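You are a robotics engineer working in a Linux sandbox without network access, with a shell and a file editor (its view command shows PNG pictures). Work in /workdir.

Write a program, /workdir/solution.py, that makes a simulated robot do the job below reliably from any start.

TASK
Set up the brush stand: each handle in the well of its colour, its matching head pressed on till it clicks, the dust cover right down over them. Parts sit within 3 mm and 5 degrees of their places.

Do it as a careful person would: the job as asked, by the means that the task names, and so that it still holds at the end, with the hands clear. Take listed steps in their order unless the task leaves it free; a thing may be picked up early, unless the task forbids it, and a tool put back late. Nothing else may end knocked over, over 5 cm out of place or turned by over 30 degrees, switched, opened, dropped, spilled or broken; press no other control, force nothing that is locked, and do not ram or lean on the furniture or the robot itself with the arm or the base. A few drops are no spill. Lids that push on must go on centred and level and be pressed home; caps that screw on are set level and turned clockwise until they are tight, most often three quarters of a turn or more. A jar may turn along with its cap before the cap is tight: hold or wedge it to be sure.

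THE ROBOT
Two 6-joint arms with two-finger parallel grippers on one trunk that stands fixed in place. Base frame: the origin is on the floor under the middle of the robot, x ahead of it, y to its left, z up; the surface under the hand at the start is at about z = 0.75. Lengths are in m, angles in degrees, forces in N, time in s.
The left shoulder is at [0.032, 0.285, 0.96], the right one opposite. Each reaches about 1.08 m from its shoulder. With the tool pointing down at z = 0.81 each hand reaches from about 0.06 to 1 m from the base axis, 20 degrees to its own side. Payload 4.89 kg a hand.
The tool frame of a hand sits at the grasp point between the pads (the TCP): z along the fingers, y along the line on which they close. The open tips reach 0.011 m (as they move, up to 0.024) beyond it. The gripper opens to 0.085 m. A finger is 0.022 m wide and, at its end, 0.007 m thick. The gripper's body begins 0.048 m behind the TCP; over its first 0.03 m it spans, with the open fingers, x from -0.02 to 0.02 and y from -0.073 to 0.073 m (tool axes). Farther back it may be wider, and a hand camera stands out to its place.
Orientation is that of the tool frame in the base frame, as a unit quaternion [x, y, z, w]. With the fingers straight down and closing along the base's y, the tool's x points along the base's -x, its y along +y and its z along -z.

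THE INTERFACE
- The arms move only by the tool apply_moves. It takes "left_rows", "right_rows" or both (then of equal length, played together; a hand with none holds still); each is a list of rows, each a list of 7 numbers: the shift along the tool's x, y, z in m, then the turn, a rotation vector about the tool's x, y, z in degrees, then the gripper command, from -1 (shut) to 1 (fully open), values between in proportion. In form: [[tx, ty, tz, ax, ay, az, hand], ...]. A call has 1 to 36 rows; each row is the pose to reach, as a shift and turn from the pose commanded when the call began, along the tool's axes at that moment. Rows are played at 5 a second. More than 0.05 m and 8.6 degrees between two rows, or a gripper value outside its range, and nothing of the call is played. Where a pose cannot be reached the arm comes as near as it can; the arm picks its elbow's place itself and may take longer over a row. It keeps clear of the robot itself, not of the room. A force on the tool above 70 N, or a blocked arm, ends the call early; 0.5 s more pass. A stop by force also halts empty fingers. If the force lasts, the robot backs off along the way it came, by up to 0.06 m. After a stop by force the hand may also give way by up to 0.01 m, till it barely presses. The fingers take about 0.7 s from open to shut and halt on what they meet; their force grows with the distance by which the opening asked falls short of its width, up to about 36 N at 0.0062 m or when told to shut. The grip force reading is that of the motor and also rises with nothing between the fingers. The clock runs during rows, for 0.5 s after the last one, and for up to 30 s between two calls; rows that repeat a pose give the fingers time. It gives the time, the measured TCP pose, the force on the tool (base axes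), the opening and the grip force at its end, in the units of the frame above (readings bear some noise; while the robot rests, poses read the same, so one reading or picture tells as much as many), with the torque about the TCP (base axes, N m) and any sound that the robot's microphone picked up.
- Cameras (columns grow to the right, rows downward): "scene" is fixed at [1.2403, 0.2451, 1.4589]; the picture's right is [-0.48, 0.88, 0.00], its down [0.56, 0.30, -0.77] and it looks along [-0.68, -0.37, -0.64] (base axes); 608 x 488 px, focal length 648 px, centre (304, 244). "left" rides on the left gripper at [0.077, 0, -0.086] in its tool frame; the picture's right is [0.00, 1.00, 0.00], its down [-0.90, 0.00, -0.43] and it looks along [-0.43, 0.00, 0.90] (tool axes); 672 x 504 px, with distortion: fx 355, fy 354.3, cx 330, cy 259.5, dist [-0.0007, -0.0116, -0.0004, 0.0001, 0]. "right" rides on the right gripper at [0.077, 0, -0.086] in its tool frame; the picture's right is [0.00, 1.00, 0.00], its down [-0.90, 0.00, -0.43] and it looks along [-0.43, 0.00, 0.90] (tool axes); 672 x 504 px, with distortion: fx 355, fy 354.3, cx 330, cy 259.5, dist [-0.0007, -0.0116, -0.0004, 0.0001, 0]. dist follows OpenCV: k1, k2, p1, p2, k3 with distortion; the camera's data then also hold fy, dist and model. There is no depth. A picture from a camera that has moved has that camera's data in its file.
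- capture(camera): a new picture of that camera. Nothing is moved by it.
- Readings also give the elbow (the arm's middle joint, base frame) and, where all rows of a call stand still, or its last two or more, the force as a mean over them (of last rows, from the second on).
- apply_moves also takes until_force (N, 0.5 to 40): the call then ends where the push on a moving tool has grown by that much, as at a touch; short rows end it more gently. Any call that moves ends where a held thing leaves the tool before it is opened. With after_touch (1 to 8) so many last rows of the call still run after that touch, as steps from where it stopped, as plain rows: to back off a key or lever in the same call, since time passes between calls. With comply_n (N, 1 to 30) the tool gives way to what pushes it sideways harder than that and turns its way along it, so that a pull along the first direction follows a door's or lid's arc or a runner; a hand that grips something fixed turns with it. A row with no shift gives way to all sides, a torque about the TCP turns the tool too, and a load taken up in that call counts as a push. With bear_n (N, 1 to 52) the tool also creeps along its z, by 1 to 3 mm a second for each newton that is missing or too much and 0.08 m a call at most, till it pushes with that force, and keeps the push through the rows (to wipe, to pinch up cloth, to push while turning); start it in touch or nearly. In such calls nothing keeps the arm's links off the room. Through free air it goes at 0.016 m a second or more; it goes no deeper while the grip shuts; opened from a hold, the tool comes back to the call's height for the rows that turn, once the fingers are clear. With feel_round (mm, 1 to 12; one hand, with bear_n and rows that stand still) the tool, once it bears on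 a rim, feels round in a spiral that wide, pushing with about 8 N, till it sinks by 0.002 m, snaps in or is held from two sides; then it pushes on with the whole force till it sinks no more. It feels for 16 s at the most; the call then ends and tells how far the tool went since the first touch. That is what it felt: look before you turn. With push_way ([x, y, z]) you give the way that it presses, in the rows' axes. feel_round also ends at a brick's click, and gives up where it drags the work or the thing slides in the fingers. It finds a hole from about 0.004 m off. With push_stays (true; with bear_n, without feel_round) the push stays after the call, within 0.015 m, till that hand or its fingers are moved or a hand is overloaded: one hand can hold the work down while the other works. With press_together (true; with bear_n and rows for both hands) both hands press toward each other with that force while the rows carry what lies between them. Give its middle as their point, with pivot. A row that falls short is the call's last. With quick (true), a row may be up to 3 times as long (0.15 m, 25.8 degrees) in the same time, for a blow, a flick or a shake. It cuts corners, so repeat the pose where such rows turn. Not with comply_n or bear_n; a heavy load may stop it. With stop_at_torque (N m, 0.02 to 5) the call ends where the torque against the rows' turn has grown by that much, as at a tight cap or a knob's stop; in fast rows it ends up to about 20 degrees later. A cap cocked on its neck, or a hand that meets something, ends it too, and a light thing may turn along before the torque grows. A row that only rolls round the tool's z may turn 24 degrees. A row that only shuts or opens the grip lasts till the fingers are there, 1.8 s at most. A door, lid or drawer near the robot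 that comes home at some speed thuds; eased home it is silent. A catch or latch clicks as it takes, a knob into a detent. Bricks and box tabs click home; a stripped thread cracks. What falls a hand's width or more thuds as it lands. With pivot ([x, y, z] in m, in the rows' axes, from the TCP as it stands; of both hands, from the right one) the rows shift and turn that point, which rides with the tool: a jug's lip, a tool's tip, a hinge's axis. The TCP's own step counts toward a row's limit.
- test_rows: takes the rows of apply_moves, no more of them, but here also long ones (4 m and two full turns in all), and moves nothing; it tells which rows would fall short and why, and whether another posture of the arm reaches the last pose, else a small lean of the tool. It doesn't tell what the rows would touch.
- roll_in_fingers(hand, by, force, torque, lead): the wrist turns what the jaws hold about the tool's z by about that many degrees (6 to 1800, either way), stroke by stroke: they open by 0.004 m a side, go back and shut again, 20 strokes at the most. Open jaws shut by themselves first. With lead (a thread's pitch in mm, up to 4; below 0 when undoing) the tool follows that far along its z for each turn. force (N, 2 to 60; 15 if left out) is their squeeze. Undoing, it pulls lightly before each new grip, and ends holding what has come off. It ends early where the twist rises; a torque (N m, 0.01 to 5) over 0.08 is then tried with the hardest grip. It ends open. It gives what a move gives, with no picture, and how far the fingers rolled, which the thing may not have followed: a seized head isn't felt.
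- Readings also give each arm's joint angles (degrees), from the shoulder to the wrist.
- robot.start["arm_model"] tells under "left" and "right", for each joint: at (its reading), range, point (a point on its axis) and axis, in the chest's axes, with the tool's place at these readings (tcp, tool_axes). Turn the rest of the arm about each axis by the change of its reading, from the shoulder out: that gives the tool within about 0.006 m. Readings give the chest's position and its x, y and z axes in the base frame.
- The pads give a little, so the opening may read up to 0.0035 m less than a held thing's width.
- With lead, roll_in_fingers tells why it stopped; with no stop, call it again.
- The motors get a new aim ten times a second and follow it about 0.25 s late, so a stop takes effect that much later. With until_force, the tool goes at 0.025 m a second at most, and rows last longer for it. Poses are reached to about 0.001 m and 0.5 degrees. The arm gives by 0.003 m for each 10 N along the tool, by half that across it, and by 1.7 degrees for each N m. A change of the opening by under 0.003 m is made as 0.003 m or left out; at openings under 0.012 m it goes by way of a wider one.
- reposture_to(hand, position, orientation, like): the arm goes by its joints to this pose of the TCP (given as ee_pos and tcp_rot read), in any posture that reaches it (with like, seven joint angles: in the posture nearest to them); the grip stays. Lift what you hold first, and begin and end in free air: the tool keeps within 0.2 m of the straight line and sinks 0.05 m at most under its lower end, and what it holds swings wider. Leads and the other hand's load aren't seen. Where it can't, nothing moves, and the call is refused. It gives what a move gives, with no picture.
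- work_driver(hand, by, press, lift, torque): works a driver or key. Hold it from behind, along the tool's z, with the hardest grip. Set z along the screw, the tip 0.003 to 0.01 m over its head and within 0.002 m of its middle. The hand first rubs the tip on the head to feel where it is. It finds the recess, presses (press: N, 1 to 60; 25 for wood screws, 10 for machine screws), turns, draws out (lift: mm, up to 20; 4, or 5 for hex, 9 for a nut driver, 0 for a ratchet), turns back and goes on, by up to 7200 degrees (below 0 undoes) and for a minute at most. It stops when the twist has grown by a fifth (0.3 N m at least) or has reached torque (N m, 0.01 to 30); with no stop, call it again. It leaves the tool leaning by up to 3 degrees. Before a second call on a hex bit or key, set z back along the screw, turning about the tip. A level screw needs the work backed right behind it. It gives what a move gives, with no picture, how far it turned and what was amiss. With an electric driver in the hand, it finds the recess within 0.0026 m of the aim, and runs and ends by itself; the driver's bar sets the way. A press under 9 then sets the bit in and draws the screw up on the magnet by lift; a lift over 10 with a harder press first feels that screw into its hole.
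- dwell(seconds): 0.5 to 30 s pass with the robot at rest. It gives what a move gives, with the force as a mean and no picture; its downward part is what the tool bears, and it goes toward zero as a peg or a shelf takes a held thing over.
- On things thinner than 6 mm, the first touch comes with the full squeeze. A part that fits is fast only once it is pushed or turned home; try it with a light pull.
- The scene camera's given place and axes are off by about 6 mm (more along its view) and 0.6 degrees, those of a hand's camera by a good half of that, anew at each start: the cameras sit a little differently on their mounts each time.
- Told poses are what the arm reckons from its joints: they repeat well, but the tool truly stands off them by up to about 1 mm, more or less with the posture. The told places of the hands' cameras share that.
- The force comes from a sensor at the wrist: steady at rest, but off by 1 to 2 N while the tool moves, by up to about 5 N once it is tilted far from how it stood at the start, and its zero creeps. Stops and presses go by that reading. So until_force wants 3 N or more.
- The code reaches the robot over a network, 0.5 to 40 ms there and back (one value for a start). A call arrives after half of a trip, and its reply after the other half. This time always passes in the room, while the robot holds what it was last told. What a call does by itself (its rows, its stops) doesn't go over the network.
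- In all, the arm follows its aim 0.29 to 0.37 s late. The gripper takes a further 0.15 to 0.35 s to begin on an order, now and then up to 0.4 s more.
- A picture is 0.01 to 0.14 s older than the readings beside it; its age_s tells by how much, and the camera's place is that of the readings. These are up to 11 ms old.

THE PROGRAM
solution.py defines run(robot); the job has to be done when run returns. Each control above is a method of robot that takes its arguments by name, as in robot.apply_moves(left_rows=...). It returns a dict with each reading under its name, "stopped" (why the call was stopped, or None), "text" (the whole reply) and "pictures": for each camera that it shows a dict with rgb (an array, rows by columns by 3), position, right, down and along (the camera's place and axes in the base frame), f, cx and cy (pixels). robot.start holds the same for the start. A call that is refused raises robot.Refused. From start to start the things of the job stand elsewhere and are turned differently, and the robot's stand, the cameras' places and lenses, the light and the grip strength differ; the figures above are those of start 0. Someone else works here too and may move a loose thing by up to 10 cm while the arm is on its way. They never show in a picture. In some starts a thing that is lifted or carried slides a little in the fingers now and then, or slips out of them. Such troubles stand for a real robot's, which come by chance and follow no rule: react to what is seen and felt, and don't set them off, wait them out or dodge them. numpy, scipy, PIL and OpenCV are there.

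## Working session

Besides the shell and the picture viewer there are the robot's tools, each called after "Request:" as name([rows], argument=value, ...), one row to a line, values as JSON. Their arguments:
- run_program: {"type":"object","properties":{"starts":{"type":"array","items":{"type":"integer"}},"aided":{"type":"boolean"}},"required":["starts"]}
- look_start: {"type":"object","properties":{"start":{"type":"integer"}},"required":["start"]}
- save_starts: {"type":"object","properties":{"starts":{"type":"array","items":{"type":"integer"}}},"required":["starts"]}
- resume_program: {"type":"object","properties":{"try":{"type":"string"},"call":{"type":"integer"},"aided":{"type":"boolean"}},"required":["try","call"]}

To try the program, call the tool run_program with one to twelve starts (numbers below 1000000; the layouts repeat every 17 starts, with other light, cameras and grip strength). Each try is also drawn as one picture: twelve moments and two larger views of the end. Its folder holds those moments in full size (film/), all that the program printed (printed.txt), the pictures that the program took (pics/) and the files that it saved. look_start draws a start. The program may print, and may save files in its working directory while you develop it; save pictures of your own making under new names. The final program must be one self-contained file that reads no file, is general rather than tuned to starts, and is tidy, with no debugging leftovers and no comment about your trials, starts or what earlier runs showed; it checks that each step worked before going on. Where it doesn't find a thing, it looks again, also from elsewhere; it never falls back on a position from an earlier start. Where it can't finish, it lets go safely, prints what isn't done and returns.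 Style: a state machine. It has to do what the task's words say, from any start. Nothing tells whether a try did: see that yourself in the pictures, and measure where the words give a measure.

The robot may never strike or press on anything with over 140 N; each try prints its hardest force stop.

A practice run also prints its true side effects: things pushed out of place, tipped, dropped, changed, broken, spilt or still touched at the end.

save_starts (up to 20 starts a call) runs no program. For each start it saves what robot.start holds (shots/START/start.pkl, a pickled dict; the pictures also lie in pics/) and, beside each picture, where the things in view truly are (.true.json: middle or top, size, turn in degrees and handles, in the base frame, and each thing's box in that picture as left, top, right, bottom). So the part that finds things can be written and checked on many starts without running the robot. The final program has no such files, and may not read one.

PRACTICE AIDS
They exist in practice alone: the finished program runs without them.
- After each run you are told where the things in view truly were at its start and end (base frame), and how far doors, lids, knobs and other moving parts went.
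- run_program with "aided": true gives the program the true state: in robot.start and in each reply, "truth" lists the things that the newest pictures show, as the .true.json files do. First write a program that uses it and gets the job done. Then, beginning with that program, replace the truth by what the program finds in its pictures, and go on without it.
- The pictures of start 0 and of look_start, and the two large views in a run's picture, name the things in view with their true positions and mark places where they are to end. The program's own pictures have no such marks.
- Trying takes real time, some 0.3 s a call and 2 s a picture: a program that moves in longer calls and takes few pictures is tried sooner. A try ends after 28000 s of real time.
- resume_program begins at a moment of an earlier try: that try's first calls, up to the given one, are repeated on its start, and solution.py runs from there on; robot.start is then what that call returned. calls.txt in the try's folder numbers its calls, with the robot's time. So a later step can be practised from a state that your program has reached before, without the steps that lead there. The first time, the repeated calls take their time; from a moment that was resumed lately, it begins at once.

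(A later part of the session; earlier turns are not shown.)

```bash
cd /workdir && ls dev && wc -l dev/p*.py
```

```text
base.py
collect.py
colours.py
exp1.py
exp2.py
explore1.py
kin_test.py
lib.py
p10_head.py
p20_robot.py
p30_vision.py
p35_stand.py
p40_rods.py
p45_boxes.py
p50_room.py
p60_arm.py
p70_plan.py
t2.py
t_cal.py
t_cover.py
t_handles.py
t_rods.py
t_stand.py
tools.py
  133 dev/p10_head.py
   95 dev/p20_robot.py
  153 dev/p30_vision.py
  106 dev/p35_stand.py
  187 dev/p40_rods.py
  151 dev/p45_boxes.py
  122 dev/p50_room.py
  198 dev/p60_arm.py
  171 dev/p70_plan.py
 1316 total
```

```bash
cd /workdir && cat dev/p10_head.py dev/p20_robot.py
```

```text
"""Set up the brush stand: handles into their wells, heads onto the handles, the cover over them."""
import itertools
from collections import namedtuple
from dataclasses import dataclass, replace
from functools import lru_cache

import cv2
import numpy as np
from scipy.optimize import least_squares, linear_sum_assignment
from scipy.spatial.transform import Rotation as Rot

UP = np.array([0.0, 0.0, 1.0])
TABLE_Z = 0.75

# Colours of the things of the job. Yellow is wide enough to take in gold, which it resembles in warm light.
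Tint = namedtuple("Tint", "hue width saturation edge_hue")
TINTS = {"blue": Tint(222, 19, 0.3, 222), "yellow": Tint(48, 19, 0.36, 48), "purple": Tint(268, 20, 0.28, 268),
         "teal": Tint(178, 22, 0.3, 182), "pink": Tint(332, 27, 0.13, 310), "gold": Tint(35, 9, 0.36, 39)}
COLOURS = ("blue", "yellow", "purple", "teal", "pink")

# Their sizes, in m.
STAND_HEIGHT, WELL_PITCH, WELL_DEPTH, RING_RADIUS = 0.042, 0.038, 0.030, 0.0134
BLOCK_SIZE, FLANGE_SIZE = (0.196, 0.052), (0.214, 0.070)
BOARD_SIZE, BOARD_FLOOR, BOARD_RIM, PEG_TOP, PEG_PITCH = (0.220, 0.060), 0.008, 0.0105, 0.016, 0.042
HANDLE_BOARD_SIZE, CUPS_AHEAD = (0.235, 0.170), 0.051
COVER_SIZE, COVER_HEIGHT, KNOB_RADIUS, KNOB_HEIGHT = (0.204, 0.060), 0.148, 0.012, 0.022


@dataclass(frozen=True)
class Shape:
    """A turned part: a coloured body, then a gold piece, then (on a head) the bristles."""
    kind: str
    colour: str
    radius: float
    body_end: float
    gold_end: float
    gold_radius: float
    length: float
    tuft_radius: float = 0.0

    def __str__(self):
        return "dust cover" if self.kind == "cover" else f"{self.colour} {self.kind}"


HANDLES = {colour: Shape("handle", colour, 0.0064, 0.0775, 0.0867, 0.004, 0.087) for colour in COLOURS}
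HEADS = {colour: Shape("head", colour, 0.007, 0.018, 0.0285, ferrule, length, tuft)
         for colour, ferrule, length, tuft in [
             ("blue", 0.0053, 0.041, 0.0052), ("yellow", 0.007, 0.047, 0.0075), ("purple", 0.0078, 0.049, 0.0105),
             ("teal", 0.0082, 0.055, 0.0125), ("pink", 0.0082, 0.060, 0.0155)]}
KNOB = Shape("cover", "gold", KNOB_RADIUS, KNOB_HEIGHT, KNOB_HEIGHT, KNOB_RADIUS, KNOB_HEIGHT)


# ---------------------------------------------------------------- geometry

def unit(v):
    v = np.asarray(v, float)
    return v / np.maximum(np.linalg.norm(v, axis=-1, keepdims=True), 1e-12)


def dot(a, b):
    return np.sum(a * b, axis=-1, keepdims=True)


def heading(degrees):
    angle = np.radians(degrees)
    return np.stack([np.cos(angle), np.sin(angle), np.zeros_like(angle)], axis=-1)


def azimuth(v):
    return float(np.degrees(np.arctan2(v[1], v[0])))


def wrap(degrees, period=360.0):
    return (degrees + period / 2) % period - period / 2


def angle_between(a, b):
    return float(np.degrees(np.arccos(np.clip(unit(a) @ unit(b), -1, 1))))


def turn(axis, degrees):
    return Rot.from_rotvec(unit(axis) * np.radians(degrees)).as_matrix()


def frame_along(axis):
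    """Axes whose third is the given one and whose first points as far down as it can."""
    side = unit(np.cross(UP, axis)) if abs(axis[2]) < 0.999 else unit(np.cross(axis, [1.0, 0.0, 0.0]))
    return np.column_stack([np.cross(side, axis), side, axis])


@dataclass
class Rod:
    """A handle or a head in space: the middle of its lower end and the way from there to its tip."""
    shape: Shape
    base: np.ndarray
    axis: np.ndarray

    def at(self, s):
        return self.base + np.multiply.outer(s, self.axis)

    @property
    def upright(self):
        return self.axis[2] > 0.9

    def carried(self, position, rotation):
        """From a tool's axes into the base frame."""
        return Rod(self.shape, position + rotation @ self.base, rotation @ self.axis)

    def relative(self, position, rotation):
        """From the base frame into a tool's axes."""
        return Rod(self.shape, rotation.T @ (self.base - position), rotation.T @ self.axis)


@dataclass
class Slab:
    """Something oblong that stands level: the middle of its top and the way of its long side."""
    centre: np.ndarray
    yaw: float

    def at(self, along, across=0.0, up=0.0):
        return (self.centre + np.multiply.outer(along, heading(self.yaw))
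                + np.multiply.outer(across, heading(self.yaw + 90)) + np.multiply.outer(up, UP))


@dataclass
class Stand(Slab):
    colours: tuple = ()

    def wells(self):
        return self.at(WELL_PITCH * np.arange(-2, 3))

    def well(self, colour):
        return self.wells()[self.colours.index(colour)]


# ---------------------------------------------------------------- the robot's build

ARM_BASE = np.array([0.06, -0.42, 0.96])
MIRROR = {"right": np.array([1.0, 1.0, 1.0]), "left": np.array([1.0, -1.0, 1.0])}
UPPER_ARM, FOREARM, WRIST_OFFSET, WRIST_LINK, TOOL_LENGTH = 0.425, 0.392, 0.134, 0.1, 0.242
FULL_OPENING, PAD_WIDTH = 0.085, 0.022
CAMERA_PLACE, CAMERA_LEAN = np.array([0.077, 0.0, -0.086]), 25.5

Posture = namedtuple("Posture", "wrist_angles strain balls")


def tool_rotation(yaw, pitch):
    """The tool pointing down, its fingers leaning ahead by pitch (the camera behind them), turned by yaw."""
    ahead, angle = heading(yaw), np.radians(pitch)
    z = ahead * np.sin(angle) - UP * np.cos(angle)
    y = np.cross(UP, ahead)
    return np.column_stack([np.cross(y, z), y, z])


def posture(hand, positions, rotations):
    """How the arm stands at tool poses: angles that give the tool's turn, its strain and balls on its links.

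    The strain grows as the arm nears its limits and is infinite beyond them."""
    mirror = MIRROR[hand]
    x, z = rotations[..., 0] * mirror, rotations[..., 2] * mirror
    wrist = positions * mirror - TOOL_LENGTH * z - ARM_BASE
    distance = np.maximum(np.hypot(wrist[..., 0], wrist[..., 1]), 0.2)
    pan = np.degrees(np.arctan2(wrist[..., 1], wrist[..., 0]) - np.arcsin(WRIST_OFFSET / distance))
    ahead, side = heading(pan), heading(pan + 90)
    lean, swing = np.arctan2(dot(z, ahead), -z[..., 2:]), np.arccos(np.clip(dot(z, side), -1, 1))
    spur = ahead * np.cos(lean) + UP * np.sin(lean)
    roll = np.arctan2(-dot(x, np.cross(z, spur)), -dot(x, spur))
    corner = wrist - WRIST_LINK * spur
    out, high = dot(corner, ahead), corner[..., 2:]
    bend = np.arccos(np.clip((out ** 2 + high ** 2 - UPPER_ARM ** 2 - FOREARM ** 2) / (2 * UPPER_ARM * FOREARM), -1, 1))
    shoulder = np.arctan2(out, high) - np.arctan2(FOREARM * np.sin(bend), UPPER_ARM + FOREARM * np.cos(bend))
    elbow = UPPER_ARM * (ahead * np.sin(shoulder) + UP * np.cos(shoulder))
    forearm_end = corner - WRIST_OFFSET * side
    balls = [wrist, corner] + [forearm_end + part * (elbow - forearm_end) for part in (0, 0.17, 0.34, 0.5)]
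    lean, swing, roll, bend, shoulder = (np.degrees(angle[..., 0]) for angle in (lean, swing, roll, bend, shoulder))
    margins = np.stack([(bend - 14) / 32, (150 - bend) / 15, (170 - np.abs(roll)) / 8,
                        (70 - np.abs(swing - 90)) / 15, (shoulder + bend + lean - 15) / 15]).min(axis=0)
    strain = np.where(margins > 0, (1 - np.clip(margins, 0, 1)) ** 2, np.inf)
    return Posture(np.stack([pan, lean, swing, roll], axis=-1), strain, (np.stack(balls, axis=-2) + ARM_BASE) * mirror)


def rotations_from(hand, wrist_angles):
    """The tool's turn at the angles that posture() gives."""
    pan = wrist_angles[..., 0]
    lean, swing, roll = (np.radians(wrist_angles[..., k:k + 1]) for k in (1, 2, 3))
    ahead, side = heading(pan), heading(pan + 90)
    z = side * np.cos(swing) + np.sin(swing) * (ahead * np.sin(lean) - UP * np.cos(lean))
    spur = ahead * np.cos(lean) + UP * np.sin(lean)
    x, z = -(spur * np.cos(roll) + np.cross(z, spur) * np.sin(roll)) * MIRROR[hand], z * MIRROR[hand]
    return np.stack([x, np.cross(z, x), z], axis=-1)


def tip_depth(opening):
    """How far the fingertips reach beyond the TCP."""
    return 0.024 - 0.013 * (opening / FULL_OPENING) ** 2.5


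def finger_boxes(opening):
    """Pad, fingertip, finger and link of each side as boxes (two opposite corners) in the tool frame."""
    half, tip = opening / 2, tip_depth(opening)
    one = np.array([((-0.011, half, tip - 0.038), (0.011, half + 0.0075, tip)),
                    ((-0.007, half, tip - 0.038), (0.007, half + 0.014, tip - 0.007)),
                    ((-0.014, half + 0.002, tip - 0.059), (0.014, half + 0.030, tip - 0.038)),
                    ((-0.020, 0.010, -0.085), (0.020, max(0.066, half + 0.032), tip - 0.064))])
    return np.concatenate([one, one * [1, -1, 1]])


def box_points(box, spacing):
    """Points on the faces of a box, at most the spacing apart."""
    counts = np.ceil(np.abs(np.subtract(*box)) / spacing).astype(int) + 1
    steps = np.array(list(itertools.product(*[np.linspace(0, 1, n) for n in counts])))
    return box[0] + steps[np.any(steps % 1 == 0, axis=1)] * np.subtract(box[1], box[0])


def finger_corners(opening):
    return [box_points(box, 1.0) for box in finger_boxes(opening)]


@lru_cache(maxsize=None)
def hand_balls(opening):
    """The hand as balls in the tool frame (x, y, z, radius); those far from the fingertips include a margin."""
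    parts = [(box_points(box, spacing), margin) for box, (spacing, margin) in
             zip(finger_boxes(opening), [(0.0056, 0.0), (0.008, 0.0), (0.011, 0.002), (0.021, 0.006)] * 2)]
    parts.append((box_points(np.array([(-0.056, -0.02, -0.124), (-0.031, 0.02, -0.085)]), 0.021), 0.006))
    camera = [(0.067, -0.098), (0.089, -0.087), (0.1, -0.108), (0.078, -0.119), (0.058, -0.125), (0.045, -0.11)]
    parts.append((np.array([(x, y, z) for x, z in camera for y in (-0.013, 0.013)]), 0.007))
    parts.append((np.outer([-0.115, -0.14, -0.17, -0.2], UP), 0.046))
    return np.concatenate([np.column_stack([points, np.full(len(points), radius)]) for points, radius in parts])
```

```bash
cd /workdir && cat dev/p30_vision.py dev/p35_stand.py
```

```text
# ---------------------------------------------------------------- pictures

class Camera:
    """A hand camera: its mount in the tool frame and its white balance."""

    def __init__(self, picture, position, rotation):
        axes = np.stack([picture["right"], picture["down"], picture["along"]], axis=1)
        self.told_place = rotation.T @ (picture["position"] - position)
        self.told_axes = rotation.T @ axes
        self.correction = np.zeros(6)
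        self.gain = np.ones(3, np.float32)

    def mount(self):
        tilt = Rot.from_rotvec(self.correction[3:]).as_matrix()
        return self.told_place + self.correction[:3], tilt @ self.told_axes


class View:
    """A picture together with the tool pose that it was taken from."""

    def __init__(self, picture, camera, position, rotation, opening):
        self.camera, self.position, self.rotation, self.opening = camera, position, rotation, opening
        self.rgb = picture["rgb"]
        self.focal = np.array([picture["f"], picture.get("fy", picture["f"])], float)
        self.centre = np.array([picture["cx"], picture["cy"]], float)
        self.dist = np.array(picture.get("dist", np.zeros(5)), float)
        self.maps = {}
        self.place_camera()

    def place_camera(self):
        place, axes = self.camera.mount()
        self.eye, self.axes = self.position + self.rotation @ place, self.rotation @ axes

    def project(self, points):
        local = (np.asarray(points, float) - self.eye) @ self.axes
        depth = np.maximum(local[..., 2], 1e-3)
        x, y = np.clip(local[..., 0] / depth, -1.5, 1.5), np.clip(local[..., 1] / depth, -1.5, 1.5)
        k1, k2, p1, p2, k3 = self.dist
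        r2 = x * x + y * y
        radial = 1 + r2 * (k1 + r2 * (k2 + r2 * k3))
        bent = np.stack([x * radial + 2 * p1 * x * y + p2 * (r2 + 2 * x * x),
                         y * radial + p1 * (r2 + 2 * y * y) + 2 * p2 * x * y], axis=-1)
        return bent * self.focal + self.centre

    def rays(self, pixels):
        bent = (np.asarray(pixels, float).reshape(-1, 1, 2) - self.centre) / self.focal
        flat = cv2.undistortPoints(bent, np.eye(3), self.dist).reshape(-1, 2)
        return unit(np.column_stack([flat, np.ones(len(flat))]) @ self.axes.T)

    def at_height(self, pixels, z):
        rays = self.rays(pixels)
        return self.eye + rays * ((z - self.eye[2]) / np.minimum(rays[:, 2], -1e-3))[:, None]

    def cached(self, name, make):
        if name not in self.maps:
            self.maps[name] = np.asarray(make(), np.float32)
        return self.maps[name]

    def balanced(self):
        return self.cached("rgb", lambda: cv2.GaussianBlur(self.rgb * self.camera.gain / 255, (0, 0), 0.7))

    def hsv(self):
        return cv2.split(self.cached("hsv", lambda: cv2.cvtColor(self.balanced(), cv2.COLOR_RGB2HSV)))

    def strength(self, colour):
        """Each pixel's chroma in the colour's direction; being linear, it has its edges in their true places."""
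        weights = np.cos(np.radians(TINTS[colour].edge_hue - np.array([0, 120, 240], np.float32)))
        return self.cached(("strength", colour), lambda: self.balanced() @ weights)

    def mask(self, colour):
        """From 0 to 1: whether each pixel is of the colour."""
        def make():
            tint, (hue, sat, val) = TINTS[colour], self.hsv()
            return (np.exp(-(wrap(hue - tint.hue) / tint.width) ** 4)
                    * ramp(sat, tint.saturation, 1.4 * tint.saturation) * ramp(sat * val, 0.035, 0.07))
        return self.cached(("mask", colour), make)

    def free(self):
        """1 where the camera's own fingers do not hide the room."""
        def make():
            free = np.zeros(self.rgb.shape[:2], np.uint8)
            free[4:-4, 4:-4] = 1
            for corners in finger_corners(self.opening):
                outline = cv2.convexHull(self.project(self.position + corners @ self.rotation.T).astype(np.int32))
                cv2.fillConvexPoly(free, outline, 0)
            return free
        return self.cached("free", make)

    def blobs(self, colour, least_area):
        count, _, stats, centres = cv2.connectedComponentsWithStats((self.mask(colour) > 0.5).astype(np.uint8))
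        return [(centres[k], stats[k, cv2.CC_STAT_AREA]) for k in range(1, count)
                if stats[k, cv2.CC_STAT_AREA] >= least_area]


def ramp(x, low, high):
    return np.clip((x - low) / (high - low), 0, 1)


def sample(image, pixels):
    """The image's values at pixels (any shape), 0 outside."""
    flat = np.asarray(pixels, np.float32).reshape(-1, 2)
    padded = np.concatenate([flat, np.zeros((-len(flat) % 512, 2), np.float32)]).reshape(-1, 512, 2)
    values = cv2.remap(image, padded, None, cv2.INTER_LINEAR, borderMode=cv2.BORDER_CONSTANT)
    return values.reshape(-1, *image.shape[2:])[:len(flat)].reshape(np.shape(pixels)[:-1] + image.shape[2:])


def outline_normals(view, points, tangents, outward):
    """Pixels of points on an outline and its normals there, turned to the side of the outward ways."""
    pixels = view.project(points)
    along = view.project(points + 1e-4 * tangents) - pixels
    normals = unit(np.stack([along[:, 1], -along[:, 0]], axis=1))
    return pixels, normals * np.sign(dot(normals, view.project(points + 1e-4 * outward) - pixels))


def find_edges(image, pixels, normals, reach):
    """Along each outward normal: the pixel where the image falls most steeply, and that fall."""
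    steps = np.arange(-reach - 1.5, reach + 1.51, 0.5)
    profile = sample(image, pixels[:, None] + normals[:, None] * steps[:, None])
    fall = profile[:, :-4] - profile[:, 4:]
    best = np.argmax(fall[:, 1:-1], axis=1) + 1
    rows = np.arange(len(best))
    a, b, c = fall[rows, best - 1], fall[rows, best], fall[rows, best + 1]
    shift = np.clip(0.5 * (a - c) / np.minimum(a - 2 * b + c, -1e-6), -0.5, 0.5)
    edges = pixels + normals * (steps[best + 2] + 0.5 * shift)[:, None]
    return edges, np.where((b >= a) & (b >= c), b, 0.0)


class Plan:
    """A level plane around a point as a grid, to search pictures for flat patterns of known size."""
    STEP = 0.002

    def __init__(self, middle, half_width):
        ticks = np.arange(-half_width, half_width, self.STEP)
        x, y = np.meshgrid(ticks, ticks)
        self.points = np.stack([x, y, np.zeros_like(x)], axis=-1) + middle

    def of(self, view, image):
        return sample(image, view.project(self.points))

    def best(self, image, offsets, weights, yaws):
        """Where and how turned the weighted sum of the image at the offsets (along, across) is greatest."""
        pad = int(np.abs(offsets).max() * 1.5 / self.STEP) + 2
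        padded, size = np.pad(image, pad), len(image)
        found = (-np.inf, None, None)
        for yaw in yaws:
            shifts = np.round(offsets @ np.stack([heading(yaw), heading(yaw + 90)]) / self.STEP).astype(int) + pad
            total = sum(w * padded[y:y + size, x:x + size] for (x, y, _), w in zip(shifts, weights))
            row, column = np.unravel_index(np.argmax(total), total.shape)
            if total[row, column] > found[0]:
                found = (float(total[row, column]), self.points[row, column].copy(), float(yaw))
        return found


# ---------------------------------------------------------------- finding the stand

RING = heading(np.arange(0.0, 360.0, 11.25))


def find_stand(view, top_z, least_rings=5):
    """The row of five coloured rings on a light ground, anywhere in the picture."""
    plan = Plan(view.at_height(view.centre - [0, 50], top_z)[0], 0.36)
    radius = np.hypot(*np.mgrid[-9:10, -9:10]) * Plan.STEP
    band, around = ((radius > low) & (radius < high) for low, high in [(0.008, 0.0125), (0.0155, 0.0185)])
    band, around = (k.astype(np.float32) / k.sum() for k in (band, around))
    _, sat, val = view.hsv()
    ground = cv2.filter2D(plan.of(view, ramp(val, 0.25, 0.4) * (1 - ramp(sat, 0.2, 0.35))), -1, around)
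    rings = []
    for colour in COLOURS:
        mask = plan.of(view, view.mask(colour))
        rings.append(np.maximum(cv2.filter2D(mask, -1, band) - cv2.filter2D(mask, -1, around), 0) * ground)
    offsets = np.column_stack([WELL_PITCH * np.arange(-2, 3), np.zeros(5)])
    _, centre, yaw = plan.best(np.max(rings, axis=0), offsets, np.ones(5), np.arange(0, 180, 1.5))
    stand = Stand(centre, yaw)
    cells = (stand.wells() - plan.points[0, 0])[:, :2] / Plan.STEP
    table = np.array([sample(ring.astype(np.float32), cells) for ring in rings]).T
    wells, colours = linear_sum_assignment(-table)
    if np.sum(table[wells, colours] > 0.2) < least_rings:
        return None
    stand.colours = tuple(COLOURS[k] for k in colours)
    return stand


def ring_edges(view, centre, colour, reach):
    """The points of a ring's outer edge that the picture shows clearly: ways out, pixels and normals."""
    pixels, normals = outline_normals(view, centre + RING_RADIUS * RING, np.cross(UP, RING), RING)
    edges, fall = find_edges(view.strength(colour), pixels, normals, reach)
    good = (fall > max(0.5 * np.percentile(fall, 80), 0.02)) & (sample(view.free(), pixels) > 0.99)
    return RING[good], edges[good], normals[good]


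def ring_misfit(view, centre, found, radius=RING_RADIUS):
    ways, edges, normals = found
    return dot(view.project(centre + radius * ways) - edges, normals)[:, 0]


def fit_stand(view, stand, height_slack=1e-5):
    """The stand, moved so that its rings lie on those in the picture; None where they are not there."""
    def posed(x):
        return Stand(x[:3], x[3], stand.colours)

    def misfit(x):
        rings = [ring_misfit(view, well, ring, x[4]) for well, ring in zip(posed(x).wells(), found)]
        return np.concatenate(rings + [[0.1 * (x[2] - stand.centre[2]) / height_slack]])

    x = np.array([*stand.centre, stand.yaw, RING_RADIUS])
    for reach in (6, 4, 2):
        found = [ring_edges(view, well, colour, reach) for well, colour in zip(posed(x).wells(), stand.colours)]
        if sum(len(ring[0]) >= 10 for ring in found) < 2:
            return None
        x = least_squares(misfit, x, loss="cauchy", f_scale=reach / 5, x_scale=[1e-3, 1e-3, 1e-3, 1, 1e-3]).x
    close = np.abs(misfit(x)) < 1.0
    return posed(x) if close.sum() >= 35 and close.mean() > 0.6 and abs(x[4] - RING_RADIUS) < 0.0015 else None


def ring_centres(view, stand):
    """The pixel of the middle of each ring that is seen whole, by the well's number."""
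    centres = {}
    for k, (well, colour) in enumerate(zip(stand.wells(), stand.colours)):
        x = np.array([*well[:2], RING_RADIUS])
        for reach in (4, 2):
            found = ring_edges(view, np.array([*x[:2], well[2]]), colour, reach)
            if len(found[0]) < 27:
                break
            fit = least_squares(lambda x: ring_misfit(view, np.array([*x[:2], well[2]]), found, x[2]), x,
                                loss="soft_l1", f_scale=0.3)
            x = fit.x
        else:
            if np.sqrt(np.mean(fit.fun ** 2)) < 0.5:
                centres[k] = view.project([*x[:2], well[2]])
    return centres


def balance_white(view, stand):
    """Set the camera's gains so that the stand's top is grey."""
    along, across = np.meshgrid(np.linspace(-0.09, 0.09, 40), [-0.021, -0.018, 0.018, 0.021])
    pixels = view.project(stand.at(along.ravel(), across.ravel()))
    white = np.median(sample(view.rgb.astype(np.float32), pixels[sample(view.free(), pixels) > 0.99]), axis=0)
    view.camera.gain = (white.mean() / white).astype(np.float32)
    view.maps.clear()


def calibrate(camera, sightings, stand):
    """Find the camera's mount and the stand from ring centres seen from several sides; None if they disagree."""
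    def misfit(x):
        camera.correction = x[:6]
        wells, errors = Stand(x[6:9], x[9]).wells(), []
        for view, centres in sightings:
            view.place_camera()
            errors += [view.project(wells[k]) - pixel for k, pixel in centres.items()]
        return np.concatenate(errors + [x[:3] * 75, x[3:6] * 40])

    start = np.concatenate([camera.correction, stand.centre, [stand.yaw]])
    fit = least_squares(misfit, start, x_scale=[1e-3] * 9 + [1])
    if np.sqrt(np.mean(misfit(fit.x)[:-6] ** 2)) > 0.8:
        misfit(start)
        return None
    return Stand(fit.x[6:9], fit.x[9], stand.colours)
```

```bash
cd /workdir && cat dev/p40_rods.py dev/p45_boxes.py
```

```text
# ---------------------------------------------------------------- finding handles and heads

def facing(eye, bases, axes, s):
    """For rods seen from the eye: the way across them toward the eye, the way to their side, and how side-on."""
    sight = unit(eye - bases - s * axes)
    side = np.cross(axes, sight)
    side_on = np.linalg.norm(side, axis=-1)
    side = unit(side)
    return np.cross(side, axes), side, side_on


def behind_tuft(eye, points, shape, bases, axes):
    """Whether a head's own bristles stand between the eye and the points."""
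    if not shape.tuft_radius:
        return np.zeros(points.shape[:-1], bool)
    way, to_tuft = unit(eye - points), bases + axes * (shape.length - shape.tuft_radius) - points
    return (dot(way, to_tuft)[..., 0] > 0) & (np.linalg.norm(np.cross(way, to_tuft), axis=-1) < shape.tuft_radius)


def likeness(views, shape, bases, axes):
    """For each supposed place of a rod, how well the pictures show it there: up to 1."""
    bases, axes, r, end = bases[:, None], axes[:, None], shape.radius, shape.body_end
    first = 0.002 if shape.kind == "head" else 0.038
    body = [(s, angle, r) for s in np.linspace(first, end - 0.002, 4) for angle in (-45, 0, 45)]
    gold = [(s, angle, min(r, shape.gold_radius)) for s in (end + 0.003, end + 0.008) for angle in (-25, 25)]
    beside = [(s, angle, r + 0.003) for s in np.linspace(first, end, 4) for angle in (-90, 90)]
    beyond = [(shape.gold_end + 0.005, angle, r) for angle in (-30, 0, 30)]
    if shape.kind == "head":
        beyond += [(-0.006, angle, r) for angle in (-60, 60, 0)]
    s, angle, radius = np.array(body + gold + beside + beyond).T[..., None]
    body, gold, beside, beyond = np.split(np.arange(len(s)), np.cumsum([len(body), len(gold), len(beside)]))
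    scores, weights = [], []
    for view in views:
        toward, side, side_on = facing(view.eye, bases, axes, end / 2)
        points = bases + s * axes + radius * (np.cos(np.radians(angle)) * toward + np.sin(np.radians(angle)) * side)
        pixels = view.project(points)
        seen = (sample(view.free(), pixels) > 0.99) & ~behind_tuft(view.eye, points, shape, bases, axes)

        def share(colour, group):
            values = sample(view.mask(colour), pixels[:, group]) * seen[:, group]
            return values.sum(axis=1) / np.maximum(seen[:, group].sum(axis=1), 1)

        capped = 0.25 * share("yellow", gold) + 0.15 * (share("gold", gold) - share("gold", body))
        scores.append(share(shape.colour, body) * (0.6 + capped)
                      - 0.6 * share(shape.colour, beside) - 0.4 * share(shape.colour, beyond))
        weights.append(seen[:, body].mean(axis=1) * ramp(side_on[:, 0], 0.25, 0.7))
    weights = np.array(weights) * (0.4 + np.clip(scores, 0, 1))
    return (np.array(scores) * weights).sum(axis=0) / np.maximum(weights.sum(axis=0), 1.2)


def resting_guesses(view, pixel, shape, table_z):
    """Ways in which a rod may stand or lie, given the pixel of the middle of its coloured body."""
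    bases, axes = [], []
    if shape.kind == "head":
        standing, lying = [(0.008, 0.008)], itertools.product((0.008, 0.016), (0, 15), range(0, 360, 20))
    else:
        standing = itertools.product((0.008, 0.012), (0.045, 0.052, 0.06))
        lying = itertools.product((0.007, 0.016, 0.028), (-15, 0, 15), range(0, 360, 10))
    for floor, middle in standing:
        bases.append(view.at_height(pixel, table_z + floor + middle)[0] - middle * UP)
        axes.append(UP)
    for height, rise, yaw in lying:
        axes.append(heading(yaw) * np.cos(np.radians(rise)) + UP * np.sin(np.radians(rise)))
        bases.append(view.at_height(pixel, table_z + height)[0] - axes[-1] * shape.body_end / 2)
    return np.array(bases), np.array(axes)


def polish(views, rod, spread=0.003):
    """The most alike place of a rod near the given one, and its likeness."""
    random, shape, half = np.random.default_rng(0), rod.shape, rod.shape.body_end / 2
    middle, axis = rod.at(half), rod.axis
    for sigma in spread * 0.7 ** np.arange(6):
        middles = middle + random.normal(0, sigma, (120, 3))
        axes = unit(axis + random.normal(0, sigma / (half + 0.015), (120, 3)))
        middles[0], axes[0] = middle, axis
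        best = np.argsort(likeness(views, shape, middles - half * axes, axes))[-8:]
        middle, axis = middles[best].mean(axis=0), unit(axes[best].mean(axis=0))
    rod = Rod(shape, middle - half * axis, axis)
    return rod, float(likeness(views, shape, rod.base[None], axis[None])[0])


def search_rod(views, shape, table_z):
    """The best match for a rod anywhere in the pictures, or None."""
    seeds = []
    for view in views:
        for pixel, area in view.blobs(shape.colour, 15):
            distance = np.linalg.norm(view.at_height(pixel, table_z + 0.01)[0] - view.eye)
            full = 2 * shape.radius * (shape.body_end + shape.radius) * (view.focal[0] / distance) ** 2
            if distance < 0.7 and 0.1 < area / full < 3.5:
                bases, axes = resting_guesses(view, pixel, shape, table_z)
                scores = likeness(views, shape, bases, axes)
                for kind in (axes[:, 2] == 1, axes[:, 2] < 1):
                    best = np.argmax(np.where(kind, scores, -1))
                    seeds.append((scores[best], Rod(shape, bases[best], axes[best])))
    seeds.sort(key=lambda seed: -seed[0])
    found = [polish(views, rod) for score, rod in seeds[:5] if score > 0.15]
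    rod, score = max(found, key=lambda pair: pair[1], default=(None, 0.0))
    return rod if score > 0.55 else None


def outline_plan(shape, first):
    """What makes up a rod's outline from s = first on.

    Sides are (s from, s to, radius from, radius to, colour); ends are (s, radius, way, is a free end, colour)."""
    r, end, own = shape.radius, shape.body_end, shape.colour
    sides = [(first + 0.002, end - 0.0015, r, r, own)]
    if shape.kind == "head":
        radii = np.interp([0.2, 0.8], [0, 1], [r, shape.gold_radius])
        sides.append((end + 0.002, shape.gold_end - 0.002, *radii, "yellow"))
        ends = [(0.0, r, -1, True, own), (shape.gold_end if own == "yellow" else end, r, 1, False, own)]
    else:
        sides.append((end + 0.003, shape.gold_end - 0.0015, shape.gold_radius, shape.gold_radius, "yellow"))
        ends = [(0.0006, r - 0.001, -1, True, own), (shape.gold_end - 0.0005, 0.0033, 1, True, "yellow")]
        ends += [(end, shape.gold_radius, 1, False, own)] * (own != "yellow")
    return sides, [item for item in ends if item[0] >= first]


def rod_outline(view, rod, first):
    """Points on a rod's outline in a picture, with their tangents, outward ways and colours."""
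    toward, side, side_on = facing(view.eye, rod.base, rod.axis, (first + rod.shape.body_end) / 2)
    distance = max(np.linalg.norm(np.cross(view.eye - rod.base, rod.axis)), 0.02)
    sides, ends = outline_plan(rod.shape, first)
    pieces = []
    for (s0, s1, r0, r1, colour), sign in itertools.product(sides, (-1, 1)):
        out = unit(sign * side + r0 / distance * toward)
        for part in np.linspace(0, 1, int(np.clip((s1 - s0) / 0.0013, 3, 16))):
            pieces.append((rod.at(s0 + part * (s1 - s0)) + (r0 + part * (r1 - r0)) * out, rod.axis, out, colour))
    for s, radius, way, free, colour in ends:
        face_shows = free and (view.eye - rod.at(s)) @ rod.axis * way > 0
        for angle in np.radians(np.linspace(-55, 55, 9)):
            out = np.cos(angle) * toward * (-1 if face_shows else 1) + np.sin(angle) * side
            pieces.append((rod.at(s) + radius * out, np.cross(rod.axis, out), way * rod.axis, colour))
    points, tangents, outward, colours = map(np.array, zip(*pieces))
    seen = ~behind_tuft(view.eye, points, rod.shape, rod.base, rod.axis) & (side_on > 0.3)
    return points[seen], tangents[seen], outward[seen], colours[seen]


def rod_edges(view, rod, first, reach):
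    """The points of a rod's outline that the picture shows clearly, with their edge pixels and normals."""
    points, tangents, outward, colours = rod_outline(view, rod, first)
    if len(points) < 6:
        return None
    pixels, normals = outline_normals(view, points, tangents, outward)
    edges, good = pixels.copy(), sample(view.free(), pixels) > 0.99
    for colour in set(colours):
        part = colours == colour
        edges[part], fall = find_edges(view.strength(colour), pixels[part], normals[part], reach)
        good[part] &= (fall > 0.02) & (sample(view.mask(colour), edges[part] - 2.5 * normals[part]) > 0.5)
    return points[good], edges[good], normals[good]


def fit_rod(views, rod, first=0.0, slack=(0.01, 0.01, 0.01, 1.0, 1.0)):
    """Move a rod until its outline (from s = first on) lies on the pictures' edges.

    slack is the doubt in the given place (across, across, along) and lean. Gives the rod and the doubt that is
    left in its place, or None where the edges are not there."""
    half, origin, frame = (first + rod.shape.body_end) / 2, rod, frame_along(rod.axis)

    def posed(x):
        axis = unit(origin.axis + frame[:, :2] @ x[3:5])
        return Rod(origin.shape, origin.at(half) + frame @ x[:3] - half * axis, axis)

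    def misfit(x):
        moved = posed(x)
        swing = Rot.from_rotvec(np.cross(rod.axis, moved.axis)).as_matrix()
        errors = [dot(view.project(moved.base + (points - rod.base) @ swing.T) - edges, normals)[:, 0] + x[5]
                  for view, (points, edges, normals) in found]
        return np.concatenate(errors + [1.5 * x[:5] / slack, 3 * x[5:]])

    def soft(squares):
        """Cauchy's loss for the edges, plain squares for the priors."""
        loss = np.stack([np.log1p(squares), 1 / (1 + squares), -1 / (1 + squares) ** 2])
        loss[:, -6:] = squares[-6:], np.ones(6), np.zeros(6)
        return loss

    x = np.zeros(6)
    for reach in (7, 4, 2.5):
        found = [(view, edges) for view in views if (edges := rod_edges(view, rod, first, reach))]
        if sum(len(edges[0]) for _, edges in found) < 15:
            return None
        fit = least_squares(misfit, x, loss=soft, f_scale=reach / 3.5, x_scale=[1e-3] * 3 + [0.03] * 2 + [1])
        x, rod = fit.x, posed(fit.x)
    if np.mean(np.abs(fit.fun) < 1.0) < 0.6:
        return None
    return rod, float(np.sqrt(np.linalg.eigvalsh(np.linalg.pinv(fit.jac.T @ fit.jac)[:3, :3])[-1]))


# ---------------------------------------------------------------- finding the head board and the cover

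def rectangle_sides(size, counts):
    """Points (along, across) on a rectangle's four sides and the outward way of each."""
    points, ways = [], []
    for k, sign in itertools.product((0, 1), (-1, 1)):
        way, side = sign * np.eye(2)[1 - k], np.linspace(-0.46, 0.46, counts[k]) * size[k]
        points.append(np.outer(side, np.eye(2)[k]) + way * size[1 - k] / 2)
        ways.append(np.tile(way, (counts[k], 1)))
    return np.concatenate(points), np.concatenate(ways)


def beige(view):
    def make():
        rgb = view.balanced()
        value = rgb.max(axis=2)
        return ramp((rgb[..., 0] - rgb[..., 2]) / (value + 0.01), 0.03, 0.08) * ramp(value, 0.25, 0.4)
    return view.cached("beige", make)


def find_board(views, table_z):
    """The board of the heads: a light oblong of known size on the dark table."""
    points, ways = rectangle_sides(BOARD_SIZE, (9, 4))
    offsets = np.concatenate([points - 0.005 * ways, points + 0.009 * ways])
    weights = np.repeat([1, -1], len(points)) / len(points)
    plan = Plan(views[0].at_height(views[0].centre - [0, 50], table_z + BOARD_RIM)[0], 0.25)
    seen = sum(plan.of(view, view.free()) for view in views)
    light = sum(plan.of(view, beige(view) * view.free()) for view in views) / np.maximum(seen, 1)
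    score, centre, yaw = plan.best(light, offsets, weights, np.arange(0, 180, 3))
    return fit_board(views, Slab(centre, yaw)) if score > 0.55 else None


def fit_board(views, board):
    """The board, moved so that its rim lies on the pictures' edges; None where they are not there."""
    points, ways = rectangle_sides(BOARD_SIZE, (24, 10))

    def posed(x):
        return Slab(np.array([x[0], x[1], board.centre[2]]), x[2])

    def misfit(x):
        return np.concatenate([dot(view.project(posed(x).at(*points[good].T)) - edges, normals)[:, 0]
                               for view, good, edges, normals in found])

    x = np.array([*board.centre[:2], board.yaw])
    for reach in (8, 4, 2):
        rim, found = posed(x).at(*points.T), []
        out = posed(x).at(*ways.T) - posed(x).centre
        for view in views:
            pixels, normals = outline_normals(view, rim, np.cross(UP, out), out)
            edges, fall = find_edges(view.hsv()[2], pixels, normals, reach)
            good = (fall > 0.06) & (dot(view.eye - rim, out)[:, 0] < 0.015) & (sample(view.free(), pixels) > 0.99)
            found.append((view, good, edges[good], normals[good]))
        used = np.concatenate([np.abs(ways[good]) for _, good, _, _ in found]).sum(axis=0)
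        if used[0] < 4 or used[1] < 12:
            return None
        x = least_squares(misfit, x, loss="cauchy", f_scale=reach / 4, x_scale=[1e-3, 1e-3, 1]).x
    return posed(x) if np.mean(np.abs(misfit(x)) < 1.2) > 0.6 else None


def knob_outline(view, top):
    """Points on the outline of the cover's knob, whose top is given, with their outward ways."""
    ways = heading(np.arange(0.0, 360.0, 10.0))
    near = dot(ways, view.eye - top) > KNOB_RADIUS
    return top + np.where(near, KNOB_RADIUS * ways - KNOB_HEIGHT * UP, (KNOB_RADIUS - 0.0004) * ways - 0.001 * UP), ways


def knob_likeness(view, top):
    pixels = view.project(knob_outline(view, top)[0])
    middle = pixels.mean(axis=0)
    inside, outside = (sample(view.mask("gold"), middle + (pixels - middle) * k).mean() for k in ([[[0.4]], [[0.8]]], 1.3))
    return inside - outside


def fit_knob(views, top, height_slack):
    """The middle of the knob's top, by its outline in the pictures."""
    def misfit(x):
        errors = [dot(view.project(points + x[:3] - top) - edges, normals)[:, 0] + x[3]
                  for view, points, edges, normals in found]
        return np.concatenate(errors + [[(x[2] - height) / height_slack, x[3]]])

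    height = top[2]
    for reach in (7, 4, 2.5):
        found = []
        for view in views:
            points, ways = knob_outline(view, top)
            toward, side, _ = facing(view.eye, top, UP, 0.0)
            flank = top - np.linspace(0.003, KNOB_HEIGHT - 0.003, 6)[:, None] * UP
            tangents = np.concatenate([np.cross(UP, ways), np.tile(UP, (12, 1))])
            ways = np.concatenate([ways, np.repeat([side, -side], 6, axis=0)])
            points = np.concatenate([points, flank + KNOB_RADIUS * side, flank - KNOB_RADIUS * side])
            pixels, normals = outline_normals(view, points, tangents, ways)
            edges, fall = find_edges(view.strength("gold") * view.cached("not cloth", lambda: not_cloth(view)),
                                     pixels, normals, reach)
            good = (fall > 0.03) & (sample(view.free(), pixels) > 0.99)
            found.append((view, points[good], edges[good], normals[good]))
        if sum(len(item[1]) for item in found) < 25:
            return None
        top = least_squares(misfit, [*top, 0.0], loss="cauchy", f_scale=reach / 4, x_scale=[1e-3] * 3 + [1]).x[:3]
    return top


def not_cloth(view):
    """0 where a pixel is yellower than gold."""
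    return 1 - ramp(view.hsv()[0], 45, 49) * (view.hsv()[0] < 90)


def cover_edges(cover):
    """The twelve edges of the cover's clear body, as pairs of corners."""
    corners = np.array(list(itertools.product((-0.5, 0.5), (-0.5, 0.5), (-1, 0)))) * [*COVER_SIZE, COVER_HEIGHT]
    pairs = [(a, b) for a, b in itertools.combinations(corners, 2) if np.sum(a != b) == 1]
    return cover.at(*np.moveaxis(np.array(pairs), -1, 0)) - KNOB_HEIGHT * UP


def edge_support(view, ends, play):
    """For straight edges given by their ends: how steadily the brightness steps across each, within play pixels."""
    light = view.cached("light", lambda: np.log(view.balanced().mean(axis=2) + 0.08))
    line = view.project(ends[:, :1] + np.linspace(0.04, 0.96, 48)[:, None] * (ends[:, 1:] - ends[:, :1]))
    along = np.gradient(line, axis=1)
    normals = unit(np.stack([along[..., 1], -along[..., 0]], axis=-1))
    profile = sample(light, line[:, :, None] + normals[:, :, None] * np.arange(-play - 1, play + 1.1, 0.5)[:, None])
    steps = np.tanh((profile[..., 4:] - profile[..., :-4]) / 0.12) * (sample(view.free(), line) > 0.99)[..., None]
    support = np.abs(steps.reshape(len(ends), 6, 8, -1).mean(axis=2)).mean(axis=1).max(axis=1)
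    return support * ramp(np.linalg.norm(line[:, -1] - line[:, 0], axis=1), 0, 200)


def cover_yaw(views, top):
    """The cover's turn about its knob, and how well its edges show."""
    def support(yaw, play):
        return np.mean([edge_support(view, cover_edges(Slab(top, yaw)), play).sum() for view in views])

    rough = max(np.arange(0.0, 180.0, 2.0), key=lambda yaw: support(yaw, 3))
    yaws = rough + np.arange(-3.0, 3.01, 0.2)
    scores = np.array([support(yaw, 2) for yaw in yaws])
    weights = np.maximum(scores - 0.9 * scores.max(), 0)
    return float(weights @ yaws / weights.sum()), float(scores.max())


def find_cover(views, top_z):
    """The cover by its gold knob, whose top is expected near the given height, and by its faint edges."""
    guesses = [view.at_height(pixel, z - 0.008)[0] + 0.008 * UP for view in views
               for pixel, _ in view.blobs("gold", 150) for z in top_z + np.array([-0.01, 0.0, 0.015, 0.03])]
    scores = [np.mean([knob_likeness(view, top) for view in views]) for top in guesses]
    if not guesses or max(scores) < 0.25:
        return None
    top = fit_knob(views, guesses[int(np.argmax(scores))], 0.01)
    if top is None:
        return None
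    yaw, support = cover_yaw(views, top)
    return Slab(top, yaw) if support > 1.0 else None
```

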